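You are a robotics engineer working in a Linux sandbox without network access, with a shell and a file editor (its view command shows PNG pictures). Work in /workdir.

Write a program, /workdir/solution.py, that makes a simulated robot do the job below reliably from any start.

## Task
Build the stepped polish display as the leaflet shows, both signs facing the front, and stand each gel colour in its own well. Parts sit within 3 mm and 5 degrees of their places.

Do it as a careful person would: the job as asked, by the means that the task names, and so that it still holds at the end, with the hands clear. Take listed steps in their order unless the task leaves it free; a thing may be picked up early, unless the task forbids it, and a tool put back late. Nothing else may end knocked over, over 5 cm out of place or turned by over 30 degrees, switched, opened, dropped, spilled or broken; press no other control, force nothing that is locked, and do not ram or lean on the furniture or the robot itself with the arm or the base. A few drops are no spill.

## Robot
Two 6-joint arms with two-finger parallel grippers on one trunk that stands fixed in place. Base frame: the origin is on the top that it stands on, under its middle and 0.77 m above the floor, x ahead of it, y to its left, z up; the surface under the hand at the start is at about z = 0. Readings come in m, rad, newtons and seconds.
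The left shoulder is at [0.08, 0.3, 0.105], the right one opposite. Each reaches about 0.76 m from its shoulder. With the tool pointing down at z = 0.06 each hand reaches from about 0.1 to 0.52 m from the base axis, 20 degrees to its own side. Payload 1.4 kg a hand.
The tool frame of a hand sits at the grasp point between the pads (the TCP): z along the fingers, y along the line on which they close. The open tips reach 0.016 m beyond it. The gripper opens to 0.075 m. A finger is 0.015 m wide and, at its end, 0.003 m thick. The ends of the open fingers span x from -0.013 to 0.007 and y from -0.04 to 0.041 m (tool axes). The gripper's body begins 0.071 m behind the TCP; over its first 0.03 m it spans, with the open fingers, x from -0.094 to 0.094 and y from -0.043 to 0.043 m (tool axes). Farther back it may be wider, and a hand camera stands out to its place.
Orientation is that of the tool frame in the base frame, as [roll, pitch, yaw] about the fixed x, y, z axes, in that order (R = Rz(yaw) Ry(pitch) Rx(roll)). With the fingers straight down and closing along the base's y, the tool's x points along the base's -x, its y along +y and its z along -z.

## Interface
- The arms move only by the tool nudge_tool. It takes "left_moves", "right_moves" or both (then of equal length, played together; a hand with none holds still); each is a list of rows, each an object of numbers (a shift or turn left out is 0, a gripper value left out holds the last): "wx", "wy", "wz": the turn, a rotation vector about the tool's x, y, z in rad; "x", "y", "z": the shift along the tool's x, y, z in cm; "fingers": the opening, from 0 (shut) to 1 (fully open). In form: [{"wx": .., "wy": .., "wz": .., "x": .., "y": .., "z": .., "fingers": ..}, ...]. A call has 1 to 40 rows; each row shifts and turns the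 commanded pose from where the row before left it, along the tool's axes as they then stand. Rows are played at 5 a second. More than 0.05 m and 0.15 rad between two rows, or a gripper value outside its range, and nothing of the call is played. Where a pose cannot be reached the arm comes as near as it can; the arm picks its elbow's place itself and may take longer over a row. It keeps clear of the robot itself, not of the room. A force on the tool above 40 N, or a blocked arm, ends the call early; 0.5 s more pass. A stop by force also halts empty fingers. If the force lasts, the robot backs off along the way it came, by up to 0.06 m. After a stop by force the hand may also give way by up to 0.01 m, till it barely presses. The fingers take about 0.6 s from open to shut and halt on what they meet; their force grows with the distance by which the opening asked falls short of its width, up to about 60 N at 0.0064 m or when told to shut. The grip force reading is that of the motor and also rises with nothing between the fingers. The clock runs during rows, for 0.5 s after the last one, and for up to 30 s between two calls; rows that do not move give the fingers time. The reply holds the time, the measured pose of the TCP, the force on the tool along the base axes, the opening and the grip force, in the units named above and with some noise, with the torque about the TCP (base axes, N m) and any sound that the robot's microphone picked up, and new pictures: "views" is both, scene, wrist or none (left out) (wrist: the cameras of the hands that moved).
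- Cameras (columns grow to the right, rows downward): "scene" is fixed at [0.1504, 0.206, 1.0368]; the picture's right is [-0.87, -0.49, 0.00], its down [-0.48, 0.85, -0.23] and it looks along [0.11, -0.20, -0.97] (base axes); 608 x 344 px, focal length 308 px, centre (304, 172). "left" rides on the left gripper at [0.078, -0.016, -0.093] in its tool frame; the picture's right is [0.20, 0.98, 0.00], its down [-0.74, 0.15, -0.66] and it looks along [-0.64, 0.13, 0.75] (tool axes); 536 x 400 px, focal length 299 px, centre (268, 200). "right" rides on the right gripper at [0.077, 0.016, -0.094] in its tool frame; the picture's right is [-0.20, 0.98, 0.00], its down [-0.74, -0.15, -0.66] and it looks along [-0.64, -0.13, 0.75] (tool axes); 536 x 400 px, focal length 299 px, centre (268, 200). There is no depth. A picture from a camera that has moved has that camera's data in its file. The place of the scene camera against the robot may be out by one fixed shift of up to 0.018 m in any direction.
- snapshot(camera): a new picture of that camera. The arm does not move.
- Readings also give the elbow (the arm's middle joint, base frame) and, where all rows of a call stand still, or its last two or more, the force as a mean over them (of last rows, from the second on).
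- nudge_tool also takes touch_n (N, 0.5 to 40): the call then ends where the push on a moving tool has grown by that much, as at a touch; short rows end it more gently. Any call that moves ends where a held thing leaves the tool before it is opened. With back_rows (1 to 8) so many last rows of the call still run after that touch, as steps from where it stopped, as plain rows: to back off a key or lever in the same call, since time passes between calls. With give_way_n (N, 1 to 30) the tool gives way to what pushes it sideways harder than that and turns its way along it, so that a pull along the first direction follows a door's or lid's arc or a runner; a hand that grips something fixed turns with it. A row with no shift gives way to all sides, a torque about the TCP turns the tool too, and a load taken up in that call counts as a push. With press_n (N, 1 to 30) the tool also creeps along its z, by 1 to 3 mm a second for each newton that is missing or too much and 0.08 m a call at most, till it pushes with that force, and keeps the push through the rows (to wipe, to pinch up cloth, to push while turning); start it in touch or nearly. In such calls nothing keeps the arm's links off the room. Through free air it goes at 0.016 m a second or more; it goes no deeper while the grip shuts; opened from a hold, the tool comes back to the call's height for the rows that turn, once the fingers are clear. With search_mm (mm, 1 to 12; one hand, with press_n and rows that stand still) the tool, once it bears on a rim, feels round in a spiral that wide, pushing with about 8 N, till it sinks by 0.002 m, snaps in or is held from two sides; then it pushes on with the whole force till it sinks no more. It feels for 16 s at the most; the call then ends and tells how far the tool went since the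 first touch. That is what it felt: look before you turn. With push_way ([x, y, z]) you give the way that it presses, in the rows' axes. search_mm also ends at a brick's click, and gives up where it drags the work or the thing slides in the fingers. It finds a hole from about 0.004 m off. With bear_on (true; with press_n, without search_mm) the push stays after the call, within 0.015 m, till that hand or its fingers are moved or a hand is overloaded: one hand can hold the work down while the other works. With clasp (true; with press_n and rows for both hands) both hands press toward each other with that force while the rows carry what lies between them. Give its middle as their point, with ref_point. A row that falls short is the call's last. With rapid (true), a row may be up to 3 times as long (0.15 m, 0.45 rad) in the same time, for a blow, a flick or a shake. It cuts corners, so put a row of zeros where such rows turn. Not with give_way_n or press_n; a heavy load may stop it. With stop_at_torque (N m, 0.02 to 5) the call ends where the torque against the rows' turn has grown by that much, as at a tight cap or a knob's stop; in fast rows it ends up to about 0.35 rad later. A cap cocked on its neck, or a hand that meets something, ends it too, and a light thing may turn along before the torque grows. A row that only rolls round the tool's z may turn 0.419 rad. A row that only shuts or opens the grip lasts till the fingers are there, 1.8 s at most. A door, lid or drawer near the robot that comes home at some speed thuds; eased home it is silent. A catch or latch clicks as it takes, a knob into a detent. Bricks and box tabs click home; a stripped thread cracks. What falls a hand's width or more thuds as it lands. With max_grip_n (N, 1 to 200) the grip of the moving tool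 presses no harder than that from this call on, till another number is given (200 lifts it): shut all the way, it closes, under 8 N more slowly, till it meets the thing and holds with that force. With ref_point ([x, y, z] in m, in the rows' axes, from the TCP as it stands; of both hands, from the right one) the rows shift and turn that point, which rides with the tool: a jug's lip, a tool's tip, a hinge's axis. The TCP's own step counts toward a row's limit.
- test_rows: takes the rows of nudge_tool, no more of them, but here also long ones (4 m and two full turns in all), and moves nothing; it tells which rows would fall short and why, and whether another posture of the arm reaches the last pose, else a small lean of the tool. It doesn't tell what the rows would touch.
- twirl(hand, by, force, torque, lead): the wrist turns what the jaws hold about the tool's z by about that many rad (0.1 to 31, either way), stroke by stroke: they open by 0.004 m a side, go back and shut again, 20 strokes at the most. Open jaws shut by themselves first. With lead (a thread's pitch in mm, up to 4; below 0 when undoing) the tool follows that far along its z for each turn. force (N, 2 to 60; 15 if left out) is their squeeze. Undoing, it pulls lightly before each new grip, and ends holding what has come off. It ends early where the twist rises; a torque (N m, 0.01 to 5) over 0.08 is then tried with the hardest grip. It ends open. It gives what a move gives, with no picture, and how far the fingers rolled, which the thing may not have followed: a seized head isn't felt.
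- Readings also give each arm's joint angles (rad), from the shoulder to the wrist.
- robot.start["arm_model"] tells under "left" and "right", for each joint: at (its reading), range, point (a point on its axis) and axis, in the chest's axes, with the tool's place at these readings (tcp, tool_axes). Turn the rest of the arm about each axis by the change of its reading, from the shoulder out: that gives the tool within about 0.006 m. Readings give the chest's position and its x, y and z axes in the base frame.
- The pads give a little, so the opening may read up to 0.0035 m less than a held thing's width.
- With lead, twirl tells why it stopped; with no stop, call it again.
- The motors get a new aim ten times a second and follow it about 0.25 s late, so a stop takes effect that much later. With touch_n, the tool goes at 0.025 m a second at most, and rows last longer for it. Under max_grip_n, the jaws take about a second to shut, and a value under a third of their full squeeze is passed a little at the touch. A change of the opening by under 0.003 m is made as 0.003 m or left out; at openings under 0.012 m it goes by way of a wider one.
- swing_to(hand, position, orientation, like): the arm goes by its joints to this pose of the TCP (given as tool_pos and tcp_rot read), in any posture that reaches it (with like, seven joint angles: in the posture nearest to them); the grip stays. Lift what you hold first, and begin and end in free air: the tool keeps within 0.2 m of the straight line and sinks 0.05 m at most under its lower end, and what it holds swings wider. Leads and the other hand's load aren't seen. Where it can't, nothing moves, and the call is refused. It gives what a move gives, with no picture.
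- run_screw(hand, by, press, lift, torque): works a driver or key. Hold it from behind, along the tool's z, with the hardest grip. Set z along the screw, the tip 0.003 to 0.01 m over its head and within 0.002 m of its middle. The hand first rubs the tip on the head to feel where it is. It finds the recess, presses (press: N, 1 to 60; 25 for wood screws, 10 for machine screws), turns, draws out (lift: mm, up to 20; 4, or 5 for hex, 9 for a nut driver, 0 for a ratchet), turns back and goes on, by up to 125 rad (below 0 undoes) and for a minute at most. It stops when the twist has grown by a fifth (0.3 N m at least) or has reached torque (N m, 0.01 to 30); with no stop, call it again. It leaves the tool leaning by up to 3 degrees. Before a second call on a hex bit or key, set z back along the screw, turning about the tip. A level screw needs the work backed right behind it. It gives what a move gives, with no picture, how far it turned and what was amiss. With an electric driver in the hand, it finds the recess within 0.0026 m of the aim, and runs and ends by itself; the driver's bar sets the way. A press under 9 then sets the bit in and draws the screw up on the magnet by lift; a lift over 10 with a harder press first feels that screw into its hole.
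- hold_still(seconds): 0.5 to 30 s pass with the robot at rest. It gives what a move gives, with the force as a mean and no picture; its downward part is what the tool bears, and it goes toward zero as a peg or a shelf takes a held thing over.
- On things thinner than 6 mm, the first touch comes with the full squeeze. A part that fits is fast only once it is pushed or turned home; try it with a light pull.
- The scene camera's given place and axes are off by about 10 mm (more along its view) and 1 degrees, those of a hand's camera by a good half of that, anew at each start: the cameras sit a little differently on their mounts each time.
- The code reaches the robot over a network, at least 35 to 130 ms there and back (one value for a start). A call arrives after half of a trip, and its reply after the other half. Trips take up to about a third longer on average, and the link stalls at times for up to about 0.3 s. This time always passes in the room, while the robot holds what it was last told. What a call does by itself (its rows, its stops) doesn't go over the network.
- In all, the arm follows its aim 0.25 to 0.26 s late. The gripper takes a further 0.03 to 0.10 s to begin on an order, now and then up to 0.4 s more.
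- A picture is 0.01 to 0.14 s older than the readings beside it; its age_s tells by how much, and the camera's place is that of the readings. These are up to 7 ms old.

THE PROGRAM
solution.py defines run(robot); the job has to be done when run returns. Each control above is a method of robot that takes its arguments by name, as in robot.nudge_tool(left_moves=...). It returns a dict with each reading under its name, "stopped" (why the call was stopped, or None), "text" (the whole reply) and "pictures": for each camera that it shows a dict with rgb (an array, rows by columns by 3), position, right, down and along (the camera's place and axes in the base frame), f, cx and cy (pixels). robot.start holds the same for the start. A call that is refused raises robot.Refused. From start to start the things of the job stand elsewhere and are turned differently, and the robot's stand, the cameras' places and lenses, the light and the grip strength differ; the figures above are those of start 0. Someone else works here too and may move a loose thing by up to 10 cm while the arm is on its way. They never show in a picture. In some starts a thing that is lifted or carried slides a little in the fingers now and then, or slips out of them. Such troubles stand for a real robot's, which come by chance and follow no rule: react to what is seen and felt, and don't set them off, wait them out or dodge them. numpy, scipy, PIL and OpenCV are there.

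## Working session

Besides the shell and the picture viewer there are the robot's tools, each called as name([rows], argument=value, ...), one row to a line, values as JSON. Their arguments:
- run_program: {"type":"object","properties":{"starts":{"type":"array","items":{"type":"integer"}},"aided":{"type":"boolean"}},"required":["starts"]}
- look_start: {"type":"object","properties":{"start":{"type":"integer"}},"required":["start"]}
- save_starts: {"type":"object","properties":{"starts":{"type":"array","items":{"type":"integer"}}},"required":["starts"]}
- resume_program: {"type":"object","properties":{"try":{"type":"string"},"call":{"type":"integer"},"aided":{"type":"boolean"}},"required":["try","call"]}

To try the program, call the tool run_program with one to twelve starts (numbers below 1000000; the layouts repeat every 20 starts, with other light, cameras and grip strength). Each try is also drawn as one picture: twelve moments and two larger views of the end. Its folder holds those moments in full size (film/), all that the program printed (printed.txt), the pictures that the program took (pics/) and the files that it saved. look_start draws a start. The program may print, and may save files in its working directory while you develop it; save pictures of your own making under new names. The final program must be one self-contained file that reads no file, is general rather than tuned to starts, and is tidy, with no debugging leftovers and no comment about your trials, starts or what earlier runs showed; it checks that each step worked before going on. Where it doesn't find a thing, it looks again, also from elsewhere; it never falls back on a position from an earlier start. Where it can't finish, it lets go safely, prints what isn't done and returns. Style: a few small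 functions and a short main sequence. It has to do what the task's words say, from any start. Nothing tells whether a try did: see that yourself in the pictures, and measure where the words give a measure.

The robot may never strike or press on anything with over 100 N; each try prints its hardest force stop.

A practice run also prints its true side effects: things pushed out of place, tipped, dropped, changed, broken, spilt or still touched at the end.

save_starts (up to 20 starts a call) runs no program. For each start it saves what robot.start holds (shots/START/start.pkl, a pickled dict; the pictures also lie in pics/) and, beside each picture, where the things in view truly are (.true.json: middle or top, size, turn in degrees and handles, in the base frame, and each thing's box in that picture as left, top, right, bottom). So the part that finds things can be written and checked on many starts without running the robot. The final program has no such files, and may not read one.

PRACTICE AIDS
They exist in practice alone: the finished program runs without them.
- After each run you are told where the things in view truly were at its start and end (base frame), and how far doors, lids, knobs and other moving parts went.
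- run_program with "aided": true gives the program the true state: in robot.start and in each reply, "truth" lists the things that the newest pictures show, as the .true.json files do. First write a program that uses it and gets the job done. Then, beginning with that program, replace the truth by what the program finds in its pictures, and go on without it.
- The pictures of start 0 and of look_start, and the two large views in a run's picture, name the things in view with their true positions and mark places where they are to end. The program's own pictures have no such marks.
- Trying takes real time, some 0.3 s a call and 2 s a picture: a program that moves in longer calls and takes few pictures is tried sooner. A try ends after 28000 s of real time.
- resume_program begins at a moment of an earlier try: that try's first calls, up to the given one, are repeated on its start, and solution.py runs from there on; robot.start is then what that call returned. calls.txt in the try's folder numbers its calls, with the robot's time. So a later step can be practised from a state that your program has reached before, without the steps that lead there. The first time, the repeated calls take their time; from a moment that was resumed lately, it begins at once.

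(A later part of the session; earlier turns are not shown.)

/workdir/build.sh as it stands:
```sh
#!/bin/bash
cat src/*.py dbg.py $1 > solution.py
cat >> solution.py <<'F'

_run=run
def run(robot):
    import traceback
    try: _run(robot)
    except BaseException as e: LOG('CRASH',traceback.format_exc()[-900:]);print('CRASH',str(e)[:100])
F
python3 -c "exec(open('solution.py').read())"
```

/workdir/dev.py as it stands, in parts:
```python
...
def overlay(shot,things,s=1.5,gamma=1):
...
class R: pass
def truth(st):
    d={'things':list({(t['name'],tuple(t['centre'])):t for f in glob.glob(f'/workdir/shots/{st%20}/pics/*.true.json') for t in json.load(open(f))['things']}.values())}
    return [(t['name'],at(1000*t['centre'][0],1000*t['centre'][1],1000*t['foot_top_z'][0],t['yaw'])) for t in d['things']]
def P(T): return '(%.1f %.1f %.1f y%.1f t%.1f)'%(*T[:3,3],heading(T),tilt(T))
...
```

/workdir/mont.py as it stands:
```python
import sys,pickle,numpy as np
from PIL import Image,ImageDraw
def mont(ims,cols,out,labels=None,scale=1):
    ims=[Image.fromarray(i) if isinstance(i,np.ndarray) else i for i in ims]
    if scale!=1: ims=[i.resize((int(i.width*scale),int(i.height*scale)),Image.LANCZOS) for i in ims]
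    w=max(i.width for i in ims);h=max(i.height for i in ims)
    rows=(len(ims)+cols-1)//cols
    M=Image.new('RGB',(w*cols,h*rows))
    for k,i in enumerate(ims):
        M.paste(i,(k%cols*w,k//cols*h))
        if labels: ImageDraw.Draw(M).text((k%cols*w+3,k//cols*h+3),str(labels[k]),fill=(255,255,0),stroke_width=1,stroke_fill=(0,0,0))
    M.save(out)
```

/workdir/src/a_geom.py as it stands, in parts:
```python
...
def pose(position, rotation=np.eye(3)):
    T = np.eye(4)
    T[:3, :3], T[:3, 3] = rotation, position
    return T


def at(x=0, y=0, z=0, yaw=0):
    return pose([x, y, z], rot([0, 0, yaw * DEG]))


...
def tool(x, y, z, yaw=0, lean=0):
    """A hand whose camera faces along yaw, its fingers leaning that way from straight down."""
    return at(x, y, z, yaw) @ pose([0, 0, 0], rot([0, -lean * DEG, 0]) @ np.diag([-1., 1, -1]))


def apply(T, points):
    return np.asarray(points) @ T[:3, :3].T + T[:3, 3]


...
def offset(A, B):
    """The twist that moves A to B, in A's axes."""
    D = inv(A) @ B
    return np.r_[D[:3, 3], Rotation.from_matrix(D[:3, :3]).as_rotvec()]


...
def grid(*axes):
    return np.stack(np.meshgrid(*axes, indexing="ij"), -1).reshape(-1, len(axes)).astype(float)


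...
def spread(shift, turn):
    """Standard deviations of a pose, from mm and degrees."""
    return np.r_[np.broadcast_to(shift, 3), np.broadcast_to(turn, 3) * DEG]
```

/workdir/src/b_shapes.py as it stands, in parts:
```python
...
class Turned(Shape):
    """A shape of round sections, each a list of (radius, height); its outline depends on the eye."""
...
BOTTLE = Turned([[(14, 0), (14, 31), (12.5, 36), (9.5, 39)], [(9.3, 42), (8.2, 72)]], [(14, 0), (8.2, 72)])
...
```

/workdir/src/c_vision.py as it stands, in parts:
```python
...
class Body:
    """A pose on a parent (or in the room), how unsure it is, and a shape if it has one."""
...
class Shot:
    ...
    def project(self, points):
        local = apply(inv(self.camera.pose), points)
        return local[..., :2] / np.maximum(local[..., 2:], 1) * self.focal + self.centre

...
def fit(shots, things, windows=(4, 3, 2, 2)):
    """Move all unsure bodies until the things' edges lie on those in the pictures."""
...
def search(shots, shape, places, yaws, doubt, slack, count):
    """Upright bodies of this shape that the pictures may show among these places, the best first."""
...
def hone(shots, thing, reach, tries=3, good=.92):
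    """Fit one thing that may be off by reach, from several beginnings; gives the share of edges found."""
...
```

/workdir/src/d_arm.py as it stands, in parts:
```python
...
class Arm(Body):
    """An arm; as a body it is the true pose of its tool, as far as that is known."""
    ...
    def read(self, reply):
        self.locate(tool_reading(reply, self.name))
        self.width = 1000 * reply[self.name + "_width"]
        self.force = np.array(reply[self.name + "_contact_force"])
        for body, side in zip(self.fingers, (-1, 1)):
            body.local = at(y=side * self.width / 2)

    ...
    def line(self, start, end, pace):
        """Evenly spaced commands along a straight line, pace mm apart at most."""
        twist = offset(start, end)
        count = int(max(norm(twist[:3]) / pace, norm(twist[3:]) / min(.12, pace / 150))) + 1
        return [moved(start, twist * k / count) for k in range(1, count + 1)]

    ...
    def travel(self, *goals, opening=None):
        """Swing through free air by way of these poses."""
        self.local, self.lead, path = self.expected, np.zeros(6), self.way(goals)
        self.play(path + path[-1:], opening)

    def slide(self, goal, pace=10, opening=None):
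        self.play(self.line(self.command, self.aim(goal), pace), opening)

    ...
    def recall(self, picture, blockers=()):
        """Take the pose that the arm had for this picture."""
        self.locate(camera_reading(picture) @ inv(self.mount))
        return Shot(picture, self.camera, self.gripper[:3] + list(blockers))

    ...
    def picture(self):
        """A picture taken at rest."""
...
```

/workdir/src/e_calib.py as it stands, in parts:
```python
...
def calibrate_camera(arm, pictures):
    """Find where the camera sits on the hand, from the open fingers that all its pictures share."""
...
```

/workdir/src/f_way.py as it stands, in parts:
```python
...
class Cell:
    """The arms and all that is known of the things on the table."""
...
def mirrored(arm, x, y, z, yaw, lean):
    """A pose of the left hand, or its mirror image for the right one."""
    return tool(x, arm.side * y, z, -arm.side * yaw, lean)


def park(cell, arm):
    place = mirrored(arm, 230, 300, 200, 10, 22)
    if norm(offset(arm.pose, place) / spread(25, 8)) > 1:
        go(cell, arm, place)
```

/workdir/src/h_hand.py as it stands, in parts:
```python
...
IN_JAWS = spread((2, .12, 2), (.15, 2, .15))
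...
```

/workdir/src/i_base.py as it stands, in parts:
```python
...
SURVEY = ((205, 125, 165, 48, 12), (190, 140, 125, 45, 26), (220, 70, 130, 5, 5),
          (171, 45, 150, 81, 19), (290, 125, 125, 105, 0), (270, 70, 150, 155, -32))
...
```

View /workdir/v/m.png

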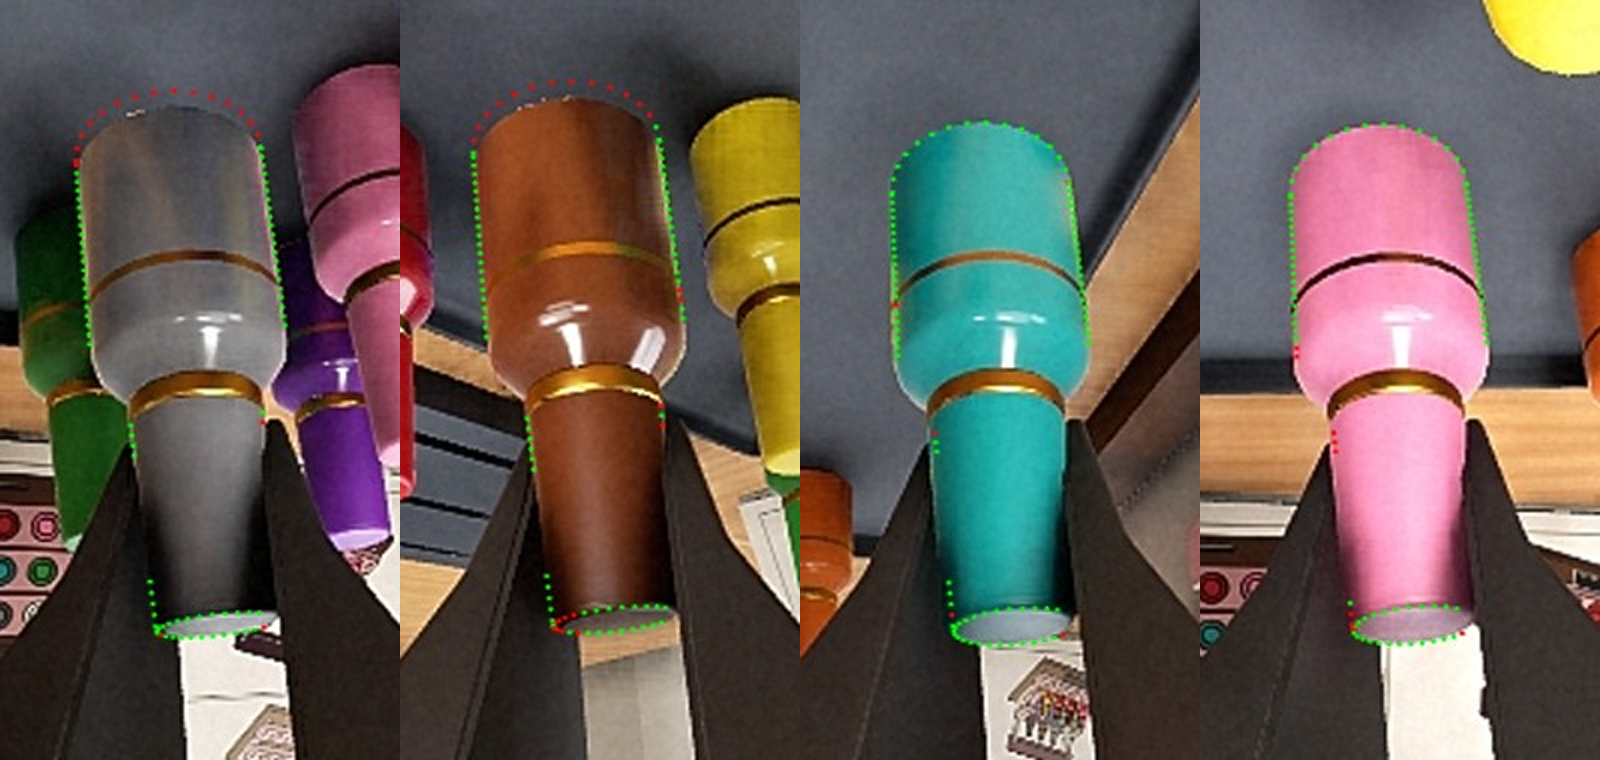

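```bash
cd /workdir && cat > ex11.py <<'E'
def run(robot):
    cell=Cell(robot);arm=cell.right;log=[]
    for a in cell.arms: park(cell,a)
    for v in SURVEY:
        arm.travel(mirrored(arm,*v));log.append(arm.picture())
    park(cell,arm)
    # bottle column seen from the free lane, low down
    for z,lean in ((150,40),(90,50),(60,52),(45,55)):
        arm.travel(tool(250,-95,z,-60,lean)) if z>100 else arm.slide(tool(250,-95,z,-60,lean))
        log.append(arm.picture())
    arm.slide(tool(250,-95,150,-60,40))
    pickle.dump((dict(robot.start),log),open('log.pkl','wb'))
E
python3 - <<'E'
exec(open('dev.py').read())
for s in range(20):
    d=dict(truth(s));print(s,P(d['display base']),sorted([(int(T[1,3]),int(T[0,3])) for n,T in truth(s) if 'gel' in n])[-3:])
E
```

```text
0 (286.0 3.0 0.0 y167.0 t0.0) [(-252, 396), (-206, 238), (-206, 412)]
1 (220.0 -35.0 0.0 y84.0 t0.0) [(-305, 365), (-254, 189), (-247, 363)]
2 (289.0 34.0 0.0 y-88.0 t0.0) [(-214, 362), (-160, 377), (-156, 188)]
3 (302.0 -6.0 0.0 y-4.0 t0.0) [(-264, 412), (-206, 238), (-206, 412)]
4 (252.0 -9.0 0.0 y-162.0 t0.0) [(-264, 412), (-206, 412), (-198, 250)]
5 (358.0 2.0 0.0 y-93.0 t0.0) [(-264, 412), (-206, 238), (-206, 412)]
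6 (219.0 47.0 0.0 y-70.0 t0.0) [(-207, 347), (-156, 188), (-156, 362)]
7 (310.0 -4.0 0.0 y94.0 t0.0) [(-259, 366), (-204, 191), (-201, 365)]
8 (300.0 67.0 0.0 y-1.0 t0.0) [(-211, 422), (-153, 248), (-153, 422)]
9 (333.0 62.0 0.0 y5.0 t0.0) [(-214, 354), (-156, 412), (-153, 225)]
10 (293.0 39.0 0.0 y-80.0 t0.0) [(-214, 362), (-167, 356), (-156, 188)]
11 (287.0 -16.0 0.0 y83.0 t0.0) [(-254, 428), (-212, 245), (-193, 413)]
12 (248.0 31.0 0.0 y91.0 t0.0) [(-214, 412), (-156, 238), (-149, 423)]
13 (278.0 -51.0 0.0 y-85.0 t0.0) [(-314, 412), (-256, 238), (-237, 404)]
14 (269.0 32.0 0.0 y82.0 t0.0) [(-221, 312), (-165, 372), (-157, 198)]
15 (317.0 10.0 0.0 y-103.0 t0.0) [(-264, 412), (-206, 238), (-206, 412)]
16 (295.0 -9.0 0.0 y-25.0 t0.0) [(-264, 354), (-206, 238), (-206, 412)]
17 (261.0 -22.0 0.0 y-13.0 t0.0) [(-257, 350), (-206, 238), (-206, 412)]
18 (292.0 36.0 0.0 y-83.0 t0.0) [(-208, 312), (-156, 188), (-156, 362)]
19 (240.0 -19.0 0.0 y-7.0 t0.0) [(-244, 429), (-211, 238), (-202, 412)]
```

```bash
cd /workdir && sed -i 's/tool(250,-95,z,-60,lean)/tool(200,-108,z,-90,lean)/g; s/tool(250,-95,150,-60,40)/tool(200,-108,150,-90,40)/; s/((150,40),(90,50),(60,52),(45,55))/((150,40),(110,45),(85,50),(70,52),(58,52))/' ex11.py && ./build.sh ex11.py
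```

```text
(no output)
```

run_program(starts=[2])

```text
start 2: the program ran to its end; ended at 30 s after 22 calls; force stops 0; side effects: none; picture: runs/027_start2/film.png
truly, at the start (base frame, m): display base middle [0.289, 0.034, 0.008], turned -88.0 degrees; header sign middle [0.237, -0.473, 0.029], turned 179.0 degrees; price sign middle [0.379, 0.34, 0.022], turned -94.0 degrees; bottle shelf middle [0.175, 0.358, 0.02], turned -93.0 degrees; bottle shelf middle [0.248, 0.35, 0.02], turned -95.0 degrees; bottle shelf middle [0.32, 0.341, 0.02], turned -94.0 degrees; side panel middle [0.245, -0.423, 0.087], turned -91.0 degrees; side panel middle [0.246, -0.373, 0.087], turned -91.0 degrees; pink gel polish middle [0.304, -0.214, 0.04], turned -90.0 degrees; red gel polish middle [0.188, -0.272, 0.04], turned -90.0 degrees; orange gel polish middle [0.377, -0.16, 0.04], turned 147.0 degrees; yellow gel polish middle [0.246, -0.214, 0.04], turned -90.0 degrees; green gel polish middle [0.362, -0.272, 0.04], turned -90.0 degrees; teal gel polish middle [0.188, -0.156, 0.04], turned -90.0 degrees; blue gel polish middle [0.246, -0.272, 0.04], turned -90.0 degrees; purple gel polish middle [0.362, -0.214, 0.04], turned -90.0 degrees
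truly, at the end (base frame, m): display base middle [0.289, 0.034, 0.008], turned -88.0 degrees; header sign middle [0.237, -0.473, 0.029], turned 179.0 degrees; price sign middle [0.379, 0.34, 0.022], turned -94.0 degrees; bottle shelf middle [0.175, 0.358, 0.02], turned -93.0 degrees; bottle shelf middle [0.248, 0.35, 0.02], turned -95.0 degrees; bottle shelf middle [0.32, 0.341, 0.02], turned -94.0 degrees; side panel middle [0.245, -0.423, 0.087], turned -91.0 degrees; side panel middle [0.246, -0.373, 0.087], turned -91.0 degrees; pink gel polish middle [0.304, -0.214, 0.04], turned -90.0 degrees; red gel polish middle [0.188, -0.272, 0.04], turned -90.0 degrees; orange gel polish middle [0.377, -0.16, 0.04], turned 147.0 degrees; yellow gel polish middle [0.246, -0.214, 0.04], turned -90.0 degrees; green gel polish middle [0.362, -0.272, 0.04], turned -90.0 degrees; teal gel polish middle [0.188, -0.156, 0.04], turned -90.0 degrees; blue gel polish middle [0.246, -0.272, 0.04], turned -90.0 degrees; purple gel polish middle [0.362, -0.214, 0.04], turned -90.0 degrees
CRASH the right arm did not get there: row 8 (row 8: joint 4 at its end (1 is at the shoulder); short by 0
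```

```bash
cd /workdir && python3 - <<'E'
exec(open('dev.py').read())
st,log=pickle.load(open('runs/027_start2/log.pkl','rb'))
ims=[cv2.resize(p['rgb'][:260,150:400,::-1],None,fx=2.1,fy=2.1,interpolation=cv2.INTER_CUBIC) for p in log[-3:]]
cv2.imwrite('v/m.png',np.hstack(ims))
E
```

```text
Traceback (most recent call last):
  File "<stdin>", line 2, in <module>
FileNotFoundError: [Errno 2] No such file or directory: 'runs/027_start2/log.pkl'
```

View /workdir/v/m.png

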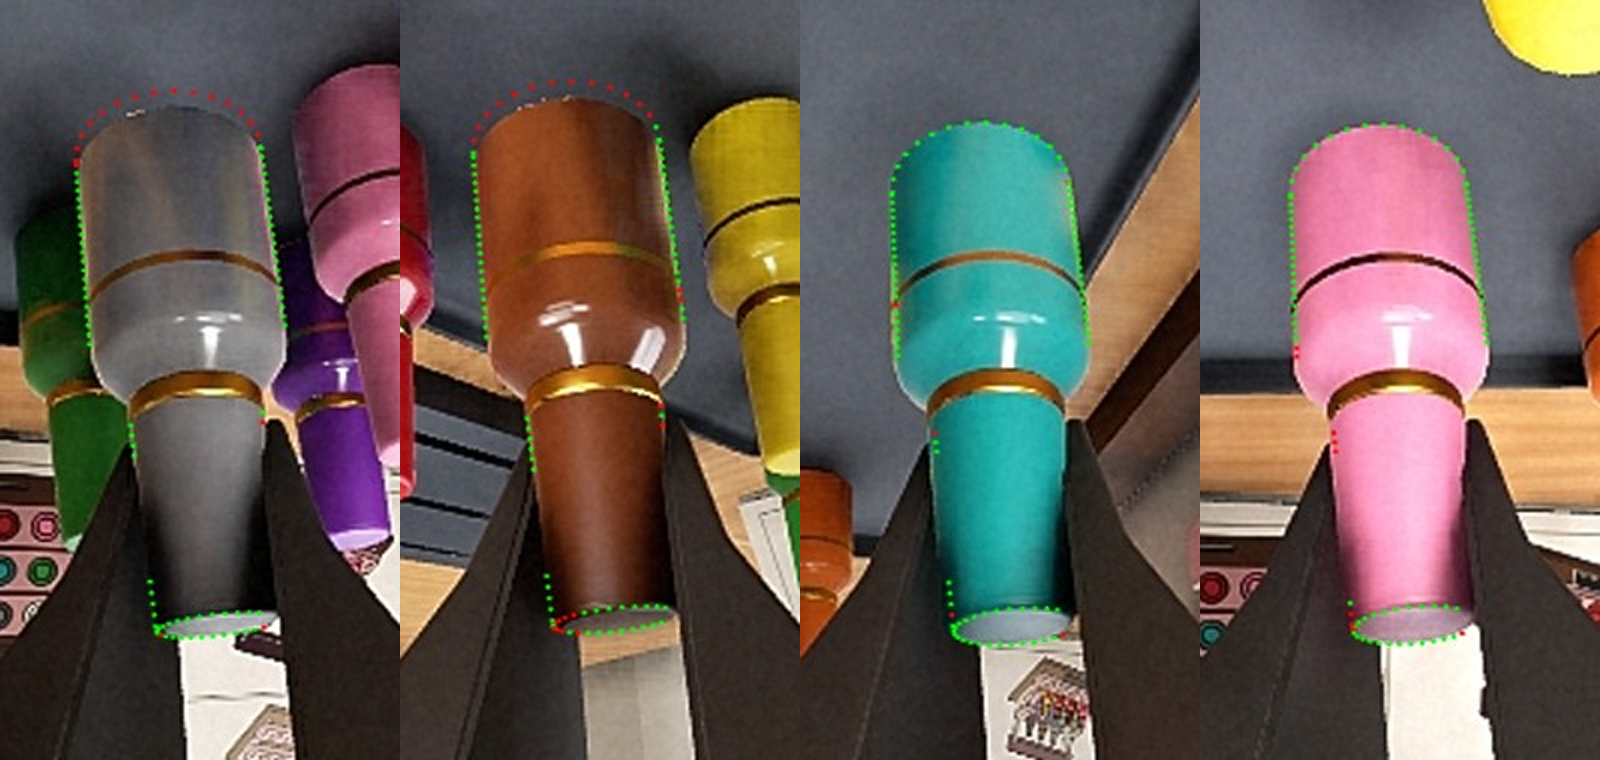

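```bash
cd /workdir && sed -i 's/arm=cell.right/arm=cell.left/; s/tool(200,-108,z,-90,lean)/tool(185,-108,z,-78,lean)/g; s/tool(200,-108,150,-90,40)/tool(185,-108,150,-78,40)/' ex11.py && ./build.sh ex11.py
```

```text
(no output)
```

run_program(starts=[2])

```text
start 2: the program ran to its end; ended at 40 s after 38 calls; force stops 0; side effects: none; picture: runs/028_start2/film.png
truly, at the start (base frame, m): display base middle [0.289, 0.034, 0.008], turned -88.0 degrees; header sign middle [0.237, -0.473, 0.029], turned 179.0 degrees; price sign middle [0.379, 0.34, 0.022], turned -94.0 degrees; bottle shelf middle [0.175, 0.358, 0.02], turned -93.0 degrees; bottle shelf middle [0.248, 0.35, 0.02], turned -95.0 degrees; bottle shelf middle [0.32, 0.341, 0.02], turned -94.0 degrees; side panel middle [0.245, -0.423, 0.087], turned -91.0 degrees; side panel middle [0.246, -0.373, 0.087], turned -91.0 degrees; pink gel polish middle [0.304, -0.214, 0.04], turned -90.0 degrees; red gel polish middle [0.188, -0.272, 0.04], turned -90.0 degrees; orange gel polish middle [0.377, -0.16, 0.04], turned 147.0 degrees; yellow gel polish middle [0.246, -0.214, 0.04], turned -90.0 degrees; green gel polish middle [0.362, -0.272, 0.04], turned -90.0 degrees; teal gel polish middle [0.188, -0.156, 0.04], turned -90.0 degrees; blue gel polish middle [0.246, -0.272, 0.04], turned -90.0 degrees; purple gel polish middle [0.362, -0.214, 0.04], turned -90.0 degrees
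truly, at the end (base frame, m): display base middle [0.289, 0.034, 0.008], turned -88.0 degrees; header sign middle [0.237, -0.473, 0.029], turned 179.0 degrees; price sign middle [0.379, 0.34, 0.022], turned -94.0 degrees; bottle shelf middle [0.175, 0.358, 0.02], turned -93.0 degrees; bottle shelf middle [0.32, 0.341, 0.02], turned -94.0 degrees; side panel middle [0.245, -0.423, 0.087], turned -91.0 degrees; side panel middle [0.246, -0.373, 0.087], turned -91.0 degrees; pink gel polish middle [0.304, -0.214, 0.04], turned -90.0 degrees; red gel polish middle [0.188, -0.272, 0.04], turned -90.0 degrees; orange gel polish middle [0.377, -0.16, 0.04], turned 147.0 degrees; yellow gel polish middle [0.246, -0.214, 0.04], turned -90.0 degrees; green gel polish middle [0.362, -0.272, 0.04], turned -90.0 degrees; teal gel polish middle [0.188, -0.156, 0.04], turned -90.0 degrees; blue gel polish middle [0.246, -0.272, 0.04], turned -90.0 degrees; purple gel polish middle [0.362, -0.214, 0.04], turned -90.0 degrees; white gel polish middle [0.246, -0.156, 0.04], turned -90.0 degrees
```

```bash
cd /workdir && python3 - <<'E'
exec(open('dev.py').read())
st,log=pickle.load(open('runs/028_start2/log.pkl','rb'))
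ims=[cv2.resize(p['rgb'][40:340,150:400,::-1],None,fx=2.1,fy=2.1,interpolation=cv2.INTER_CUBIC) for p in log[-3:]]
cv2.imwrite('v/m.png',np.hstack(ims))
E
```

```text
(no output)
```

View /workdir/v/m.png

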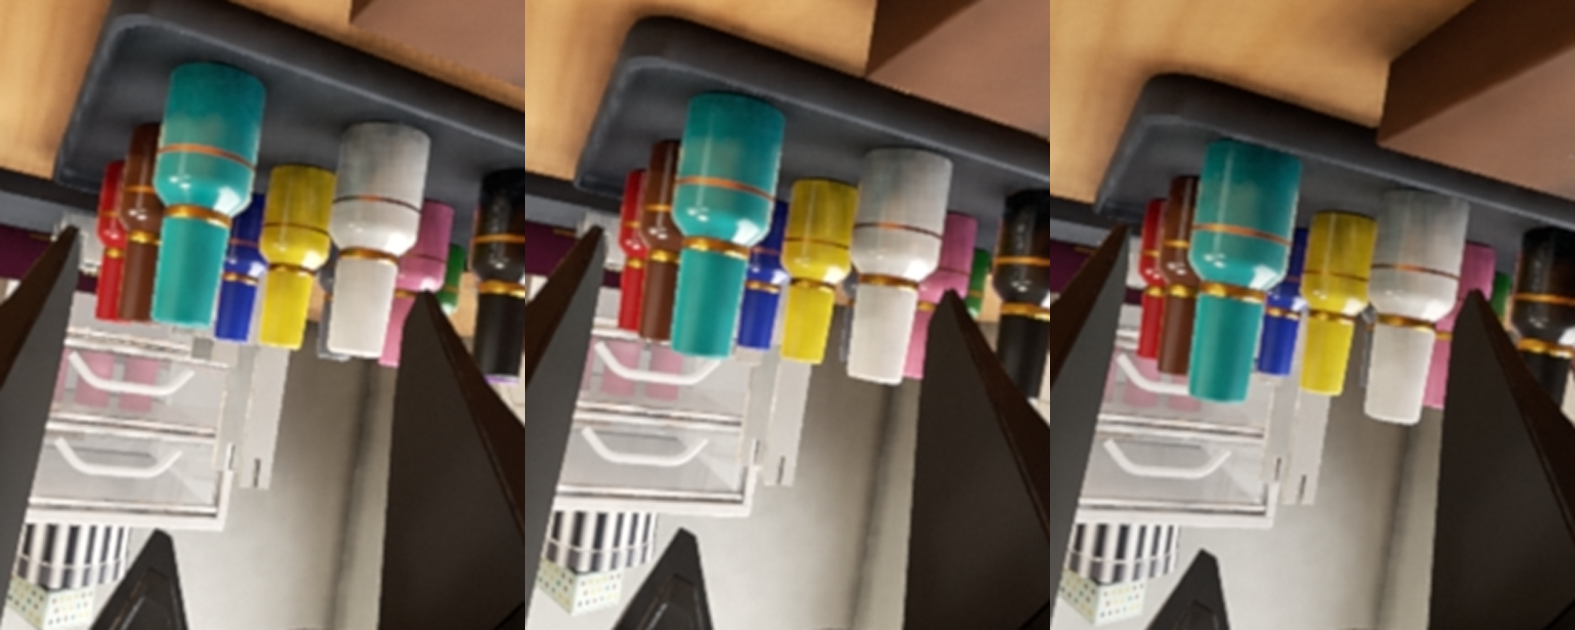

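```bash
cd /workdir && cat > s5.py <<'E'
exec(open('dev.py').read())
st,log=pickle.load(open('runs/028_start2/log.pkl','rb'))
r=R();r.start=st;arm=Arm(r,'left');calibrate_camera(arm,log[:6])
ims=[]
for p in log[-4:]:
    shot=arm.recall(p)
    b=search([shot],BOTTLE,grid(np.arange(160,215,2),np.arange(-190,-125,2),np.arange(-20,30,2)),np.zeros(1),spread(8,(3,3,0)),2,3)[0]
    fit([shot],[b]);print(P(b.pose),b.support)
    eye=apply(inv(b.pose),shot.camera.pose[:3,3]);u=eye[:2]/norm(eye[:2]);w=np.array([-u[1],u[0]])
    z=np.arange(-4,76,.125);x=np.arange(-17,17,.125)
    for front in (0,1):
        rad=np.where(z<35,14,np.where(z<41.5,9.6,9.3-(z-42)/30*1.1))
        Z,X=np.meshgrid(z,x,indexing='ij');D=front*np.sqrt(np.clip(rad[:,None]**2-X**2,0,None))
        pts=np.dstack([X*w[0]+D*u[0],X*w[1]+D*u[1],Z])
        im=cv2.remap(p['rgb'].astype(np.uint8),shot.project(apply(b.pose,pts)).astype(np.float32),None,cv2.INTER_CUBIC)[::-1,:,::-1].copy()
        for h in range(0,76,5): 
            y=int(len(z)-1-(h+4)*8);cv2.line(im,(0,y),(40,y),(0,0,255),1);cv2.putText(im,str(h),(0,y-2),0,.4,(255,255,255))
        if front or len(ims)==3: ims.append(im)
        if front:
            col=cv2.remap(shot.image,shot.project(apply(b.pose,pts)).astype(np.float32),None,cv2.INTER_CUBIC)[:,110:160].mean(1)
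            g=col[:,0]-col[:,2];d=np.gradient(g)
            print('ring',z[(z>15)&(z<28)][g[(z>15)&(z<28)].argmax()],'collar',z[(z>35)&(z<45)][d[(z>35)&(z<45)].argmax()],z[(z>35)&(z<45)][d[(z>35)&(z<45)].argmin()])
cv2.imwrite('v/m.png',np.hstack(ims))
E
python3 s5.py
```

```text
(183.9 -167.1 16.1 y0.2 t10.6) 0.816793893129771
ring 26.125 collar 41.375 44.0
(178.9 -152.7 21.5 y-0.0 t2.2) 0.7796610169491526
ring 21.25 collar 35.125 37.375
(181.5 -159.0 18.9 y0.1 t6.8) 0.6495726495726496
ring 22.875 collar 36.125 39.5
(181.8 -166.4 13.4 y0.0 t3.1) 0.5775862068965517
ring 23.625 collar 38.625 42.25
```

View /workdir/v/m.png

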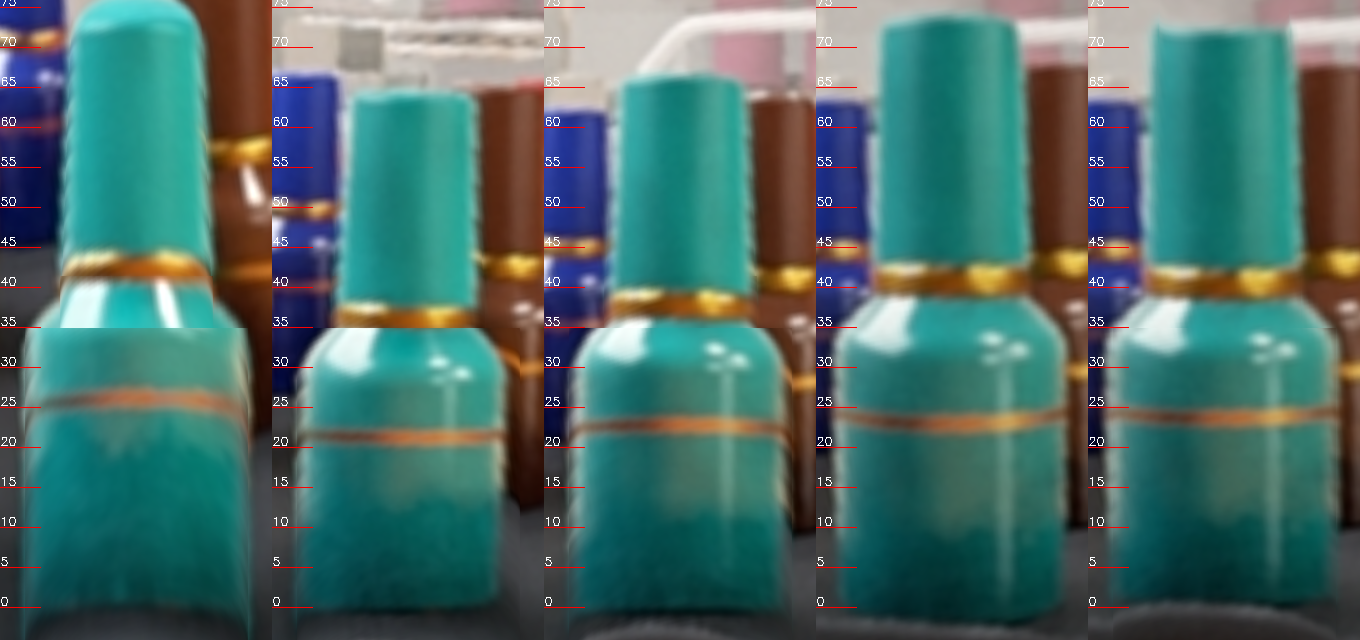

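```bash
cd /workdir && cat >> dev.py <<'E'
def pics_of(run):
    out=[]
    for f in sorted(glob.glob(f'/workdir/runs/{run}/pics/*.png'),key=lambda f:int(f.split('/')[-1].split('_')[0])):
        d=json.load(open(f[:-4]+'.json'));d['rgb']=cv2.imread(f)[...,::-1].copy();d['file']=f;out.append(d)
    return out
def pic_for(run,pics,k):
    o=cv2.resize(cv2.imread(f'/workdir/runs/{run}/o{k:03d}.jpg')[...,::-1],(67,50),interpolation=cv2.INTER_AREA).astype(float)
    for p in pics:
        if 'small' not in p: p['small']=cv2.resize(p['rgb'],(67,50),interpolation=cv2.INTER_AREA).astype(float)
    return min(pics,key=lambda p:abs(p['small']-o).mean())
E
head -c 600 runs/026_start10/pics/892_left.json; echo
cat > s6.py <<'E'
exec(open('dev.py').read())
run='026_start10';pics=pics_of(run)
r=R();r.start=pickle.load(open('shots/10/start.pkl','rb'));arm=Arm(r,'right')
own=[p for p in pics if 'right' in p['file']]
calibrate_camera(arm,own[1:13:2])
print(offset(arm.mount,arm.camera.local))
ims=[]
NEW=Turned([[(14, 0), (14, 31), (12.5, 36), (9.5, 39)], [(9.3, 42), (8.2, 72)]], [(14, .4),(14.2,23.4),(14.2,24.6),(9.8,39),(9.8,42),(8.2, 71.8)])
for k,lean in ((55,35),(61,35),(67,35),(75,35),(81,35),(87,28),(93,28),(105,28)):
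    p=pic_for(run,pics,k)
    for f,side in zip(arm.fingers,(-1,1)): f.local=at(y=side*8.7)
    shot=arm.recall(p)
    for shape in (BOTTLE,NEW):
        jaws=Body(np.eye(4),IN_JAWS,parent=arm);b=Body(inv(tool(0,0,60,0,lean)),shape=shape,parent=jaws)
        hone([shot],b,8);print(k,'%.2f'%b.support,offset(inv(tool(0,0,60,0,lean)),inv(arm.pose)@b.pose)/spread(1,1))
    ims.append(overlay(shot,[b],3)[40:800,600:950,::-1])
cv2.imwrite('v/m.png',cv2.resize(np.vstack([np.hstack(ims[:4]),np.hstack(ims[4:])]),None,fx=.8,fy=.8,interpolation=cv2.INTER_AREA))
E
python3 s6.py
```

```text
{"position": [0.1915, 0.3916, 0.2995], "right": [0.7729, 0.4861, 0.4078], "down": [0.0708, -0.7047, 0.706], "along": [0.6306, -0.5168, -0.5791], "f": 299.4, "cx": 268.0, "cy": 200.0, "age_s": 0.039}
[ 4.08  2.51  1.8  -0.   -0.   -0.01]
55 0.82 [ 2.73 -0.02 -0.4  -0.01  0.8   0.  ]
55 0.80 [ 1.82  0.15  0.63  0.11 -0.59  0.06]
61 0.80 [1.49 0.04 0.06 0.01 0.46 0.  ]
61 0.84 [ 3.55 -0.22  0.65 -0.14 -1.13 -0.  ]
67 0.74 [ 0.43  0.04 -0.37  0.   -0.01  0.  ]
67 0.84 [ 1.59 -0.13  0.99 -0.09 -0.61 -0.  ]
75 0.80 [0.47 0.28 1.55 0.18 0.42 0.06]
75 0.74 [-0.5   0.28  2.31  0.19 -0.08  0.  ]
81 0.80 [ 2.01  0.28 -1.    0.17  0.17  0.  ]
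81 0.76 [ 1.42  0.35 -0.69  0.22  0.21  0.  ]
87 0.88 [1.23 0.16 0.42 0.11 0.67 0.06]
87 0.82 [0.46 0.23 0.91 0.16 0.5  0.06]
93 0.73 [ 0.69 -0.01  0.92  0.03 -1.1   0.  ]
93 0.75 [ 0.23 -0.01  1.06  0.04 -0.16  0.  ]
105 0.86 [ 1.69 -0.28  0.25 -0.16  0.32  0.  ]
105 0.85 [ 1.08 -0.19  0.64 -0.08  0.35  0.  ]
```

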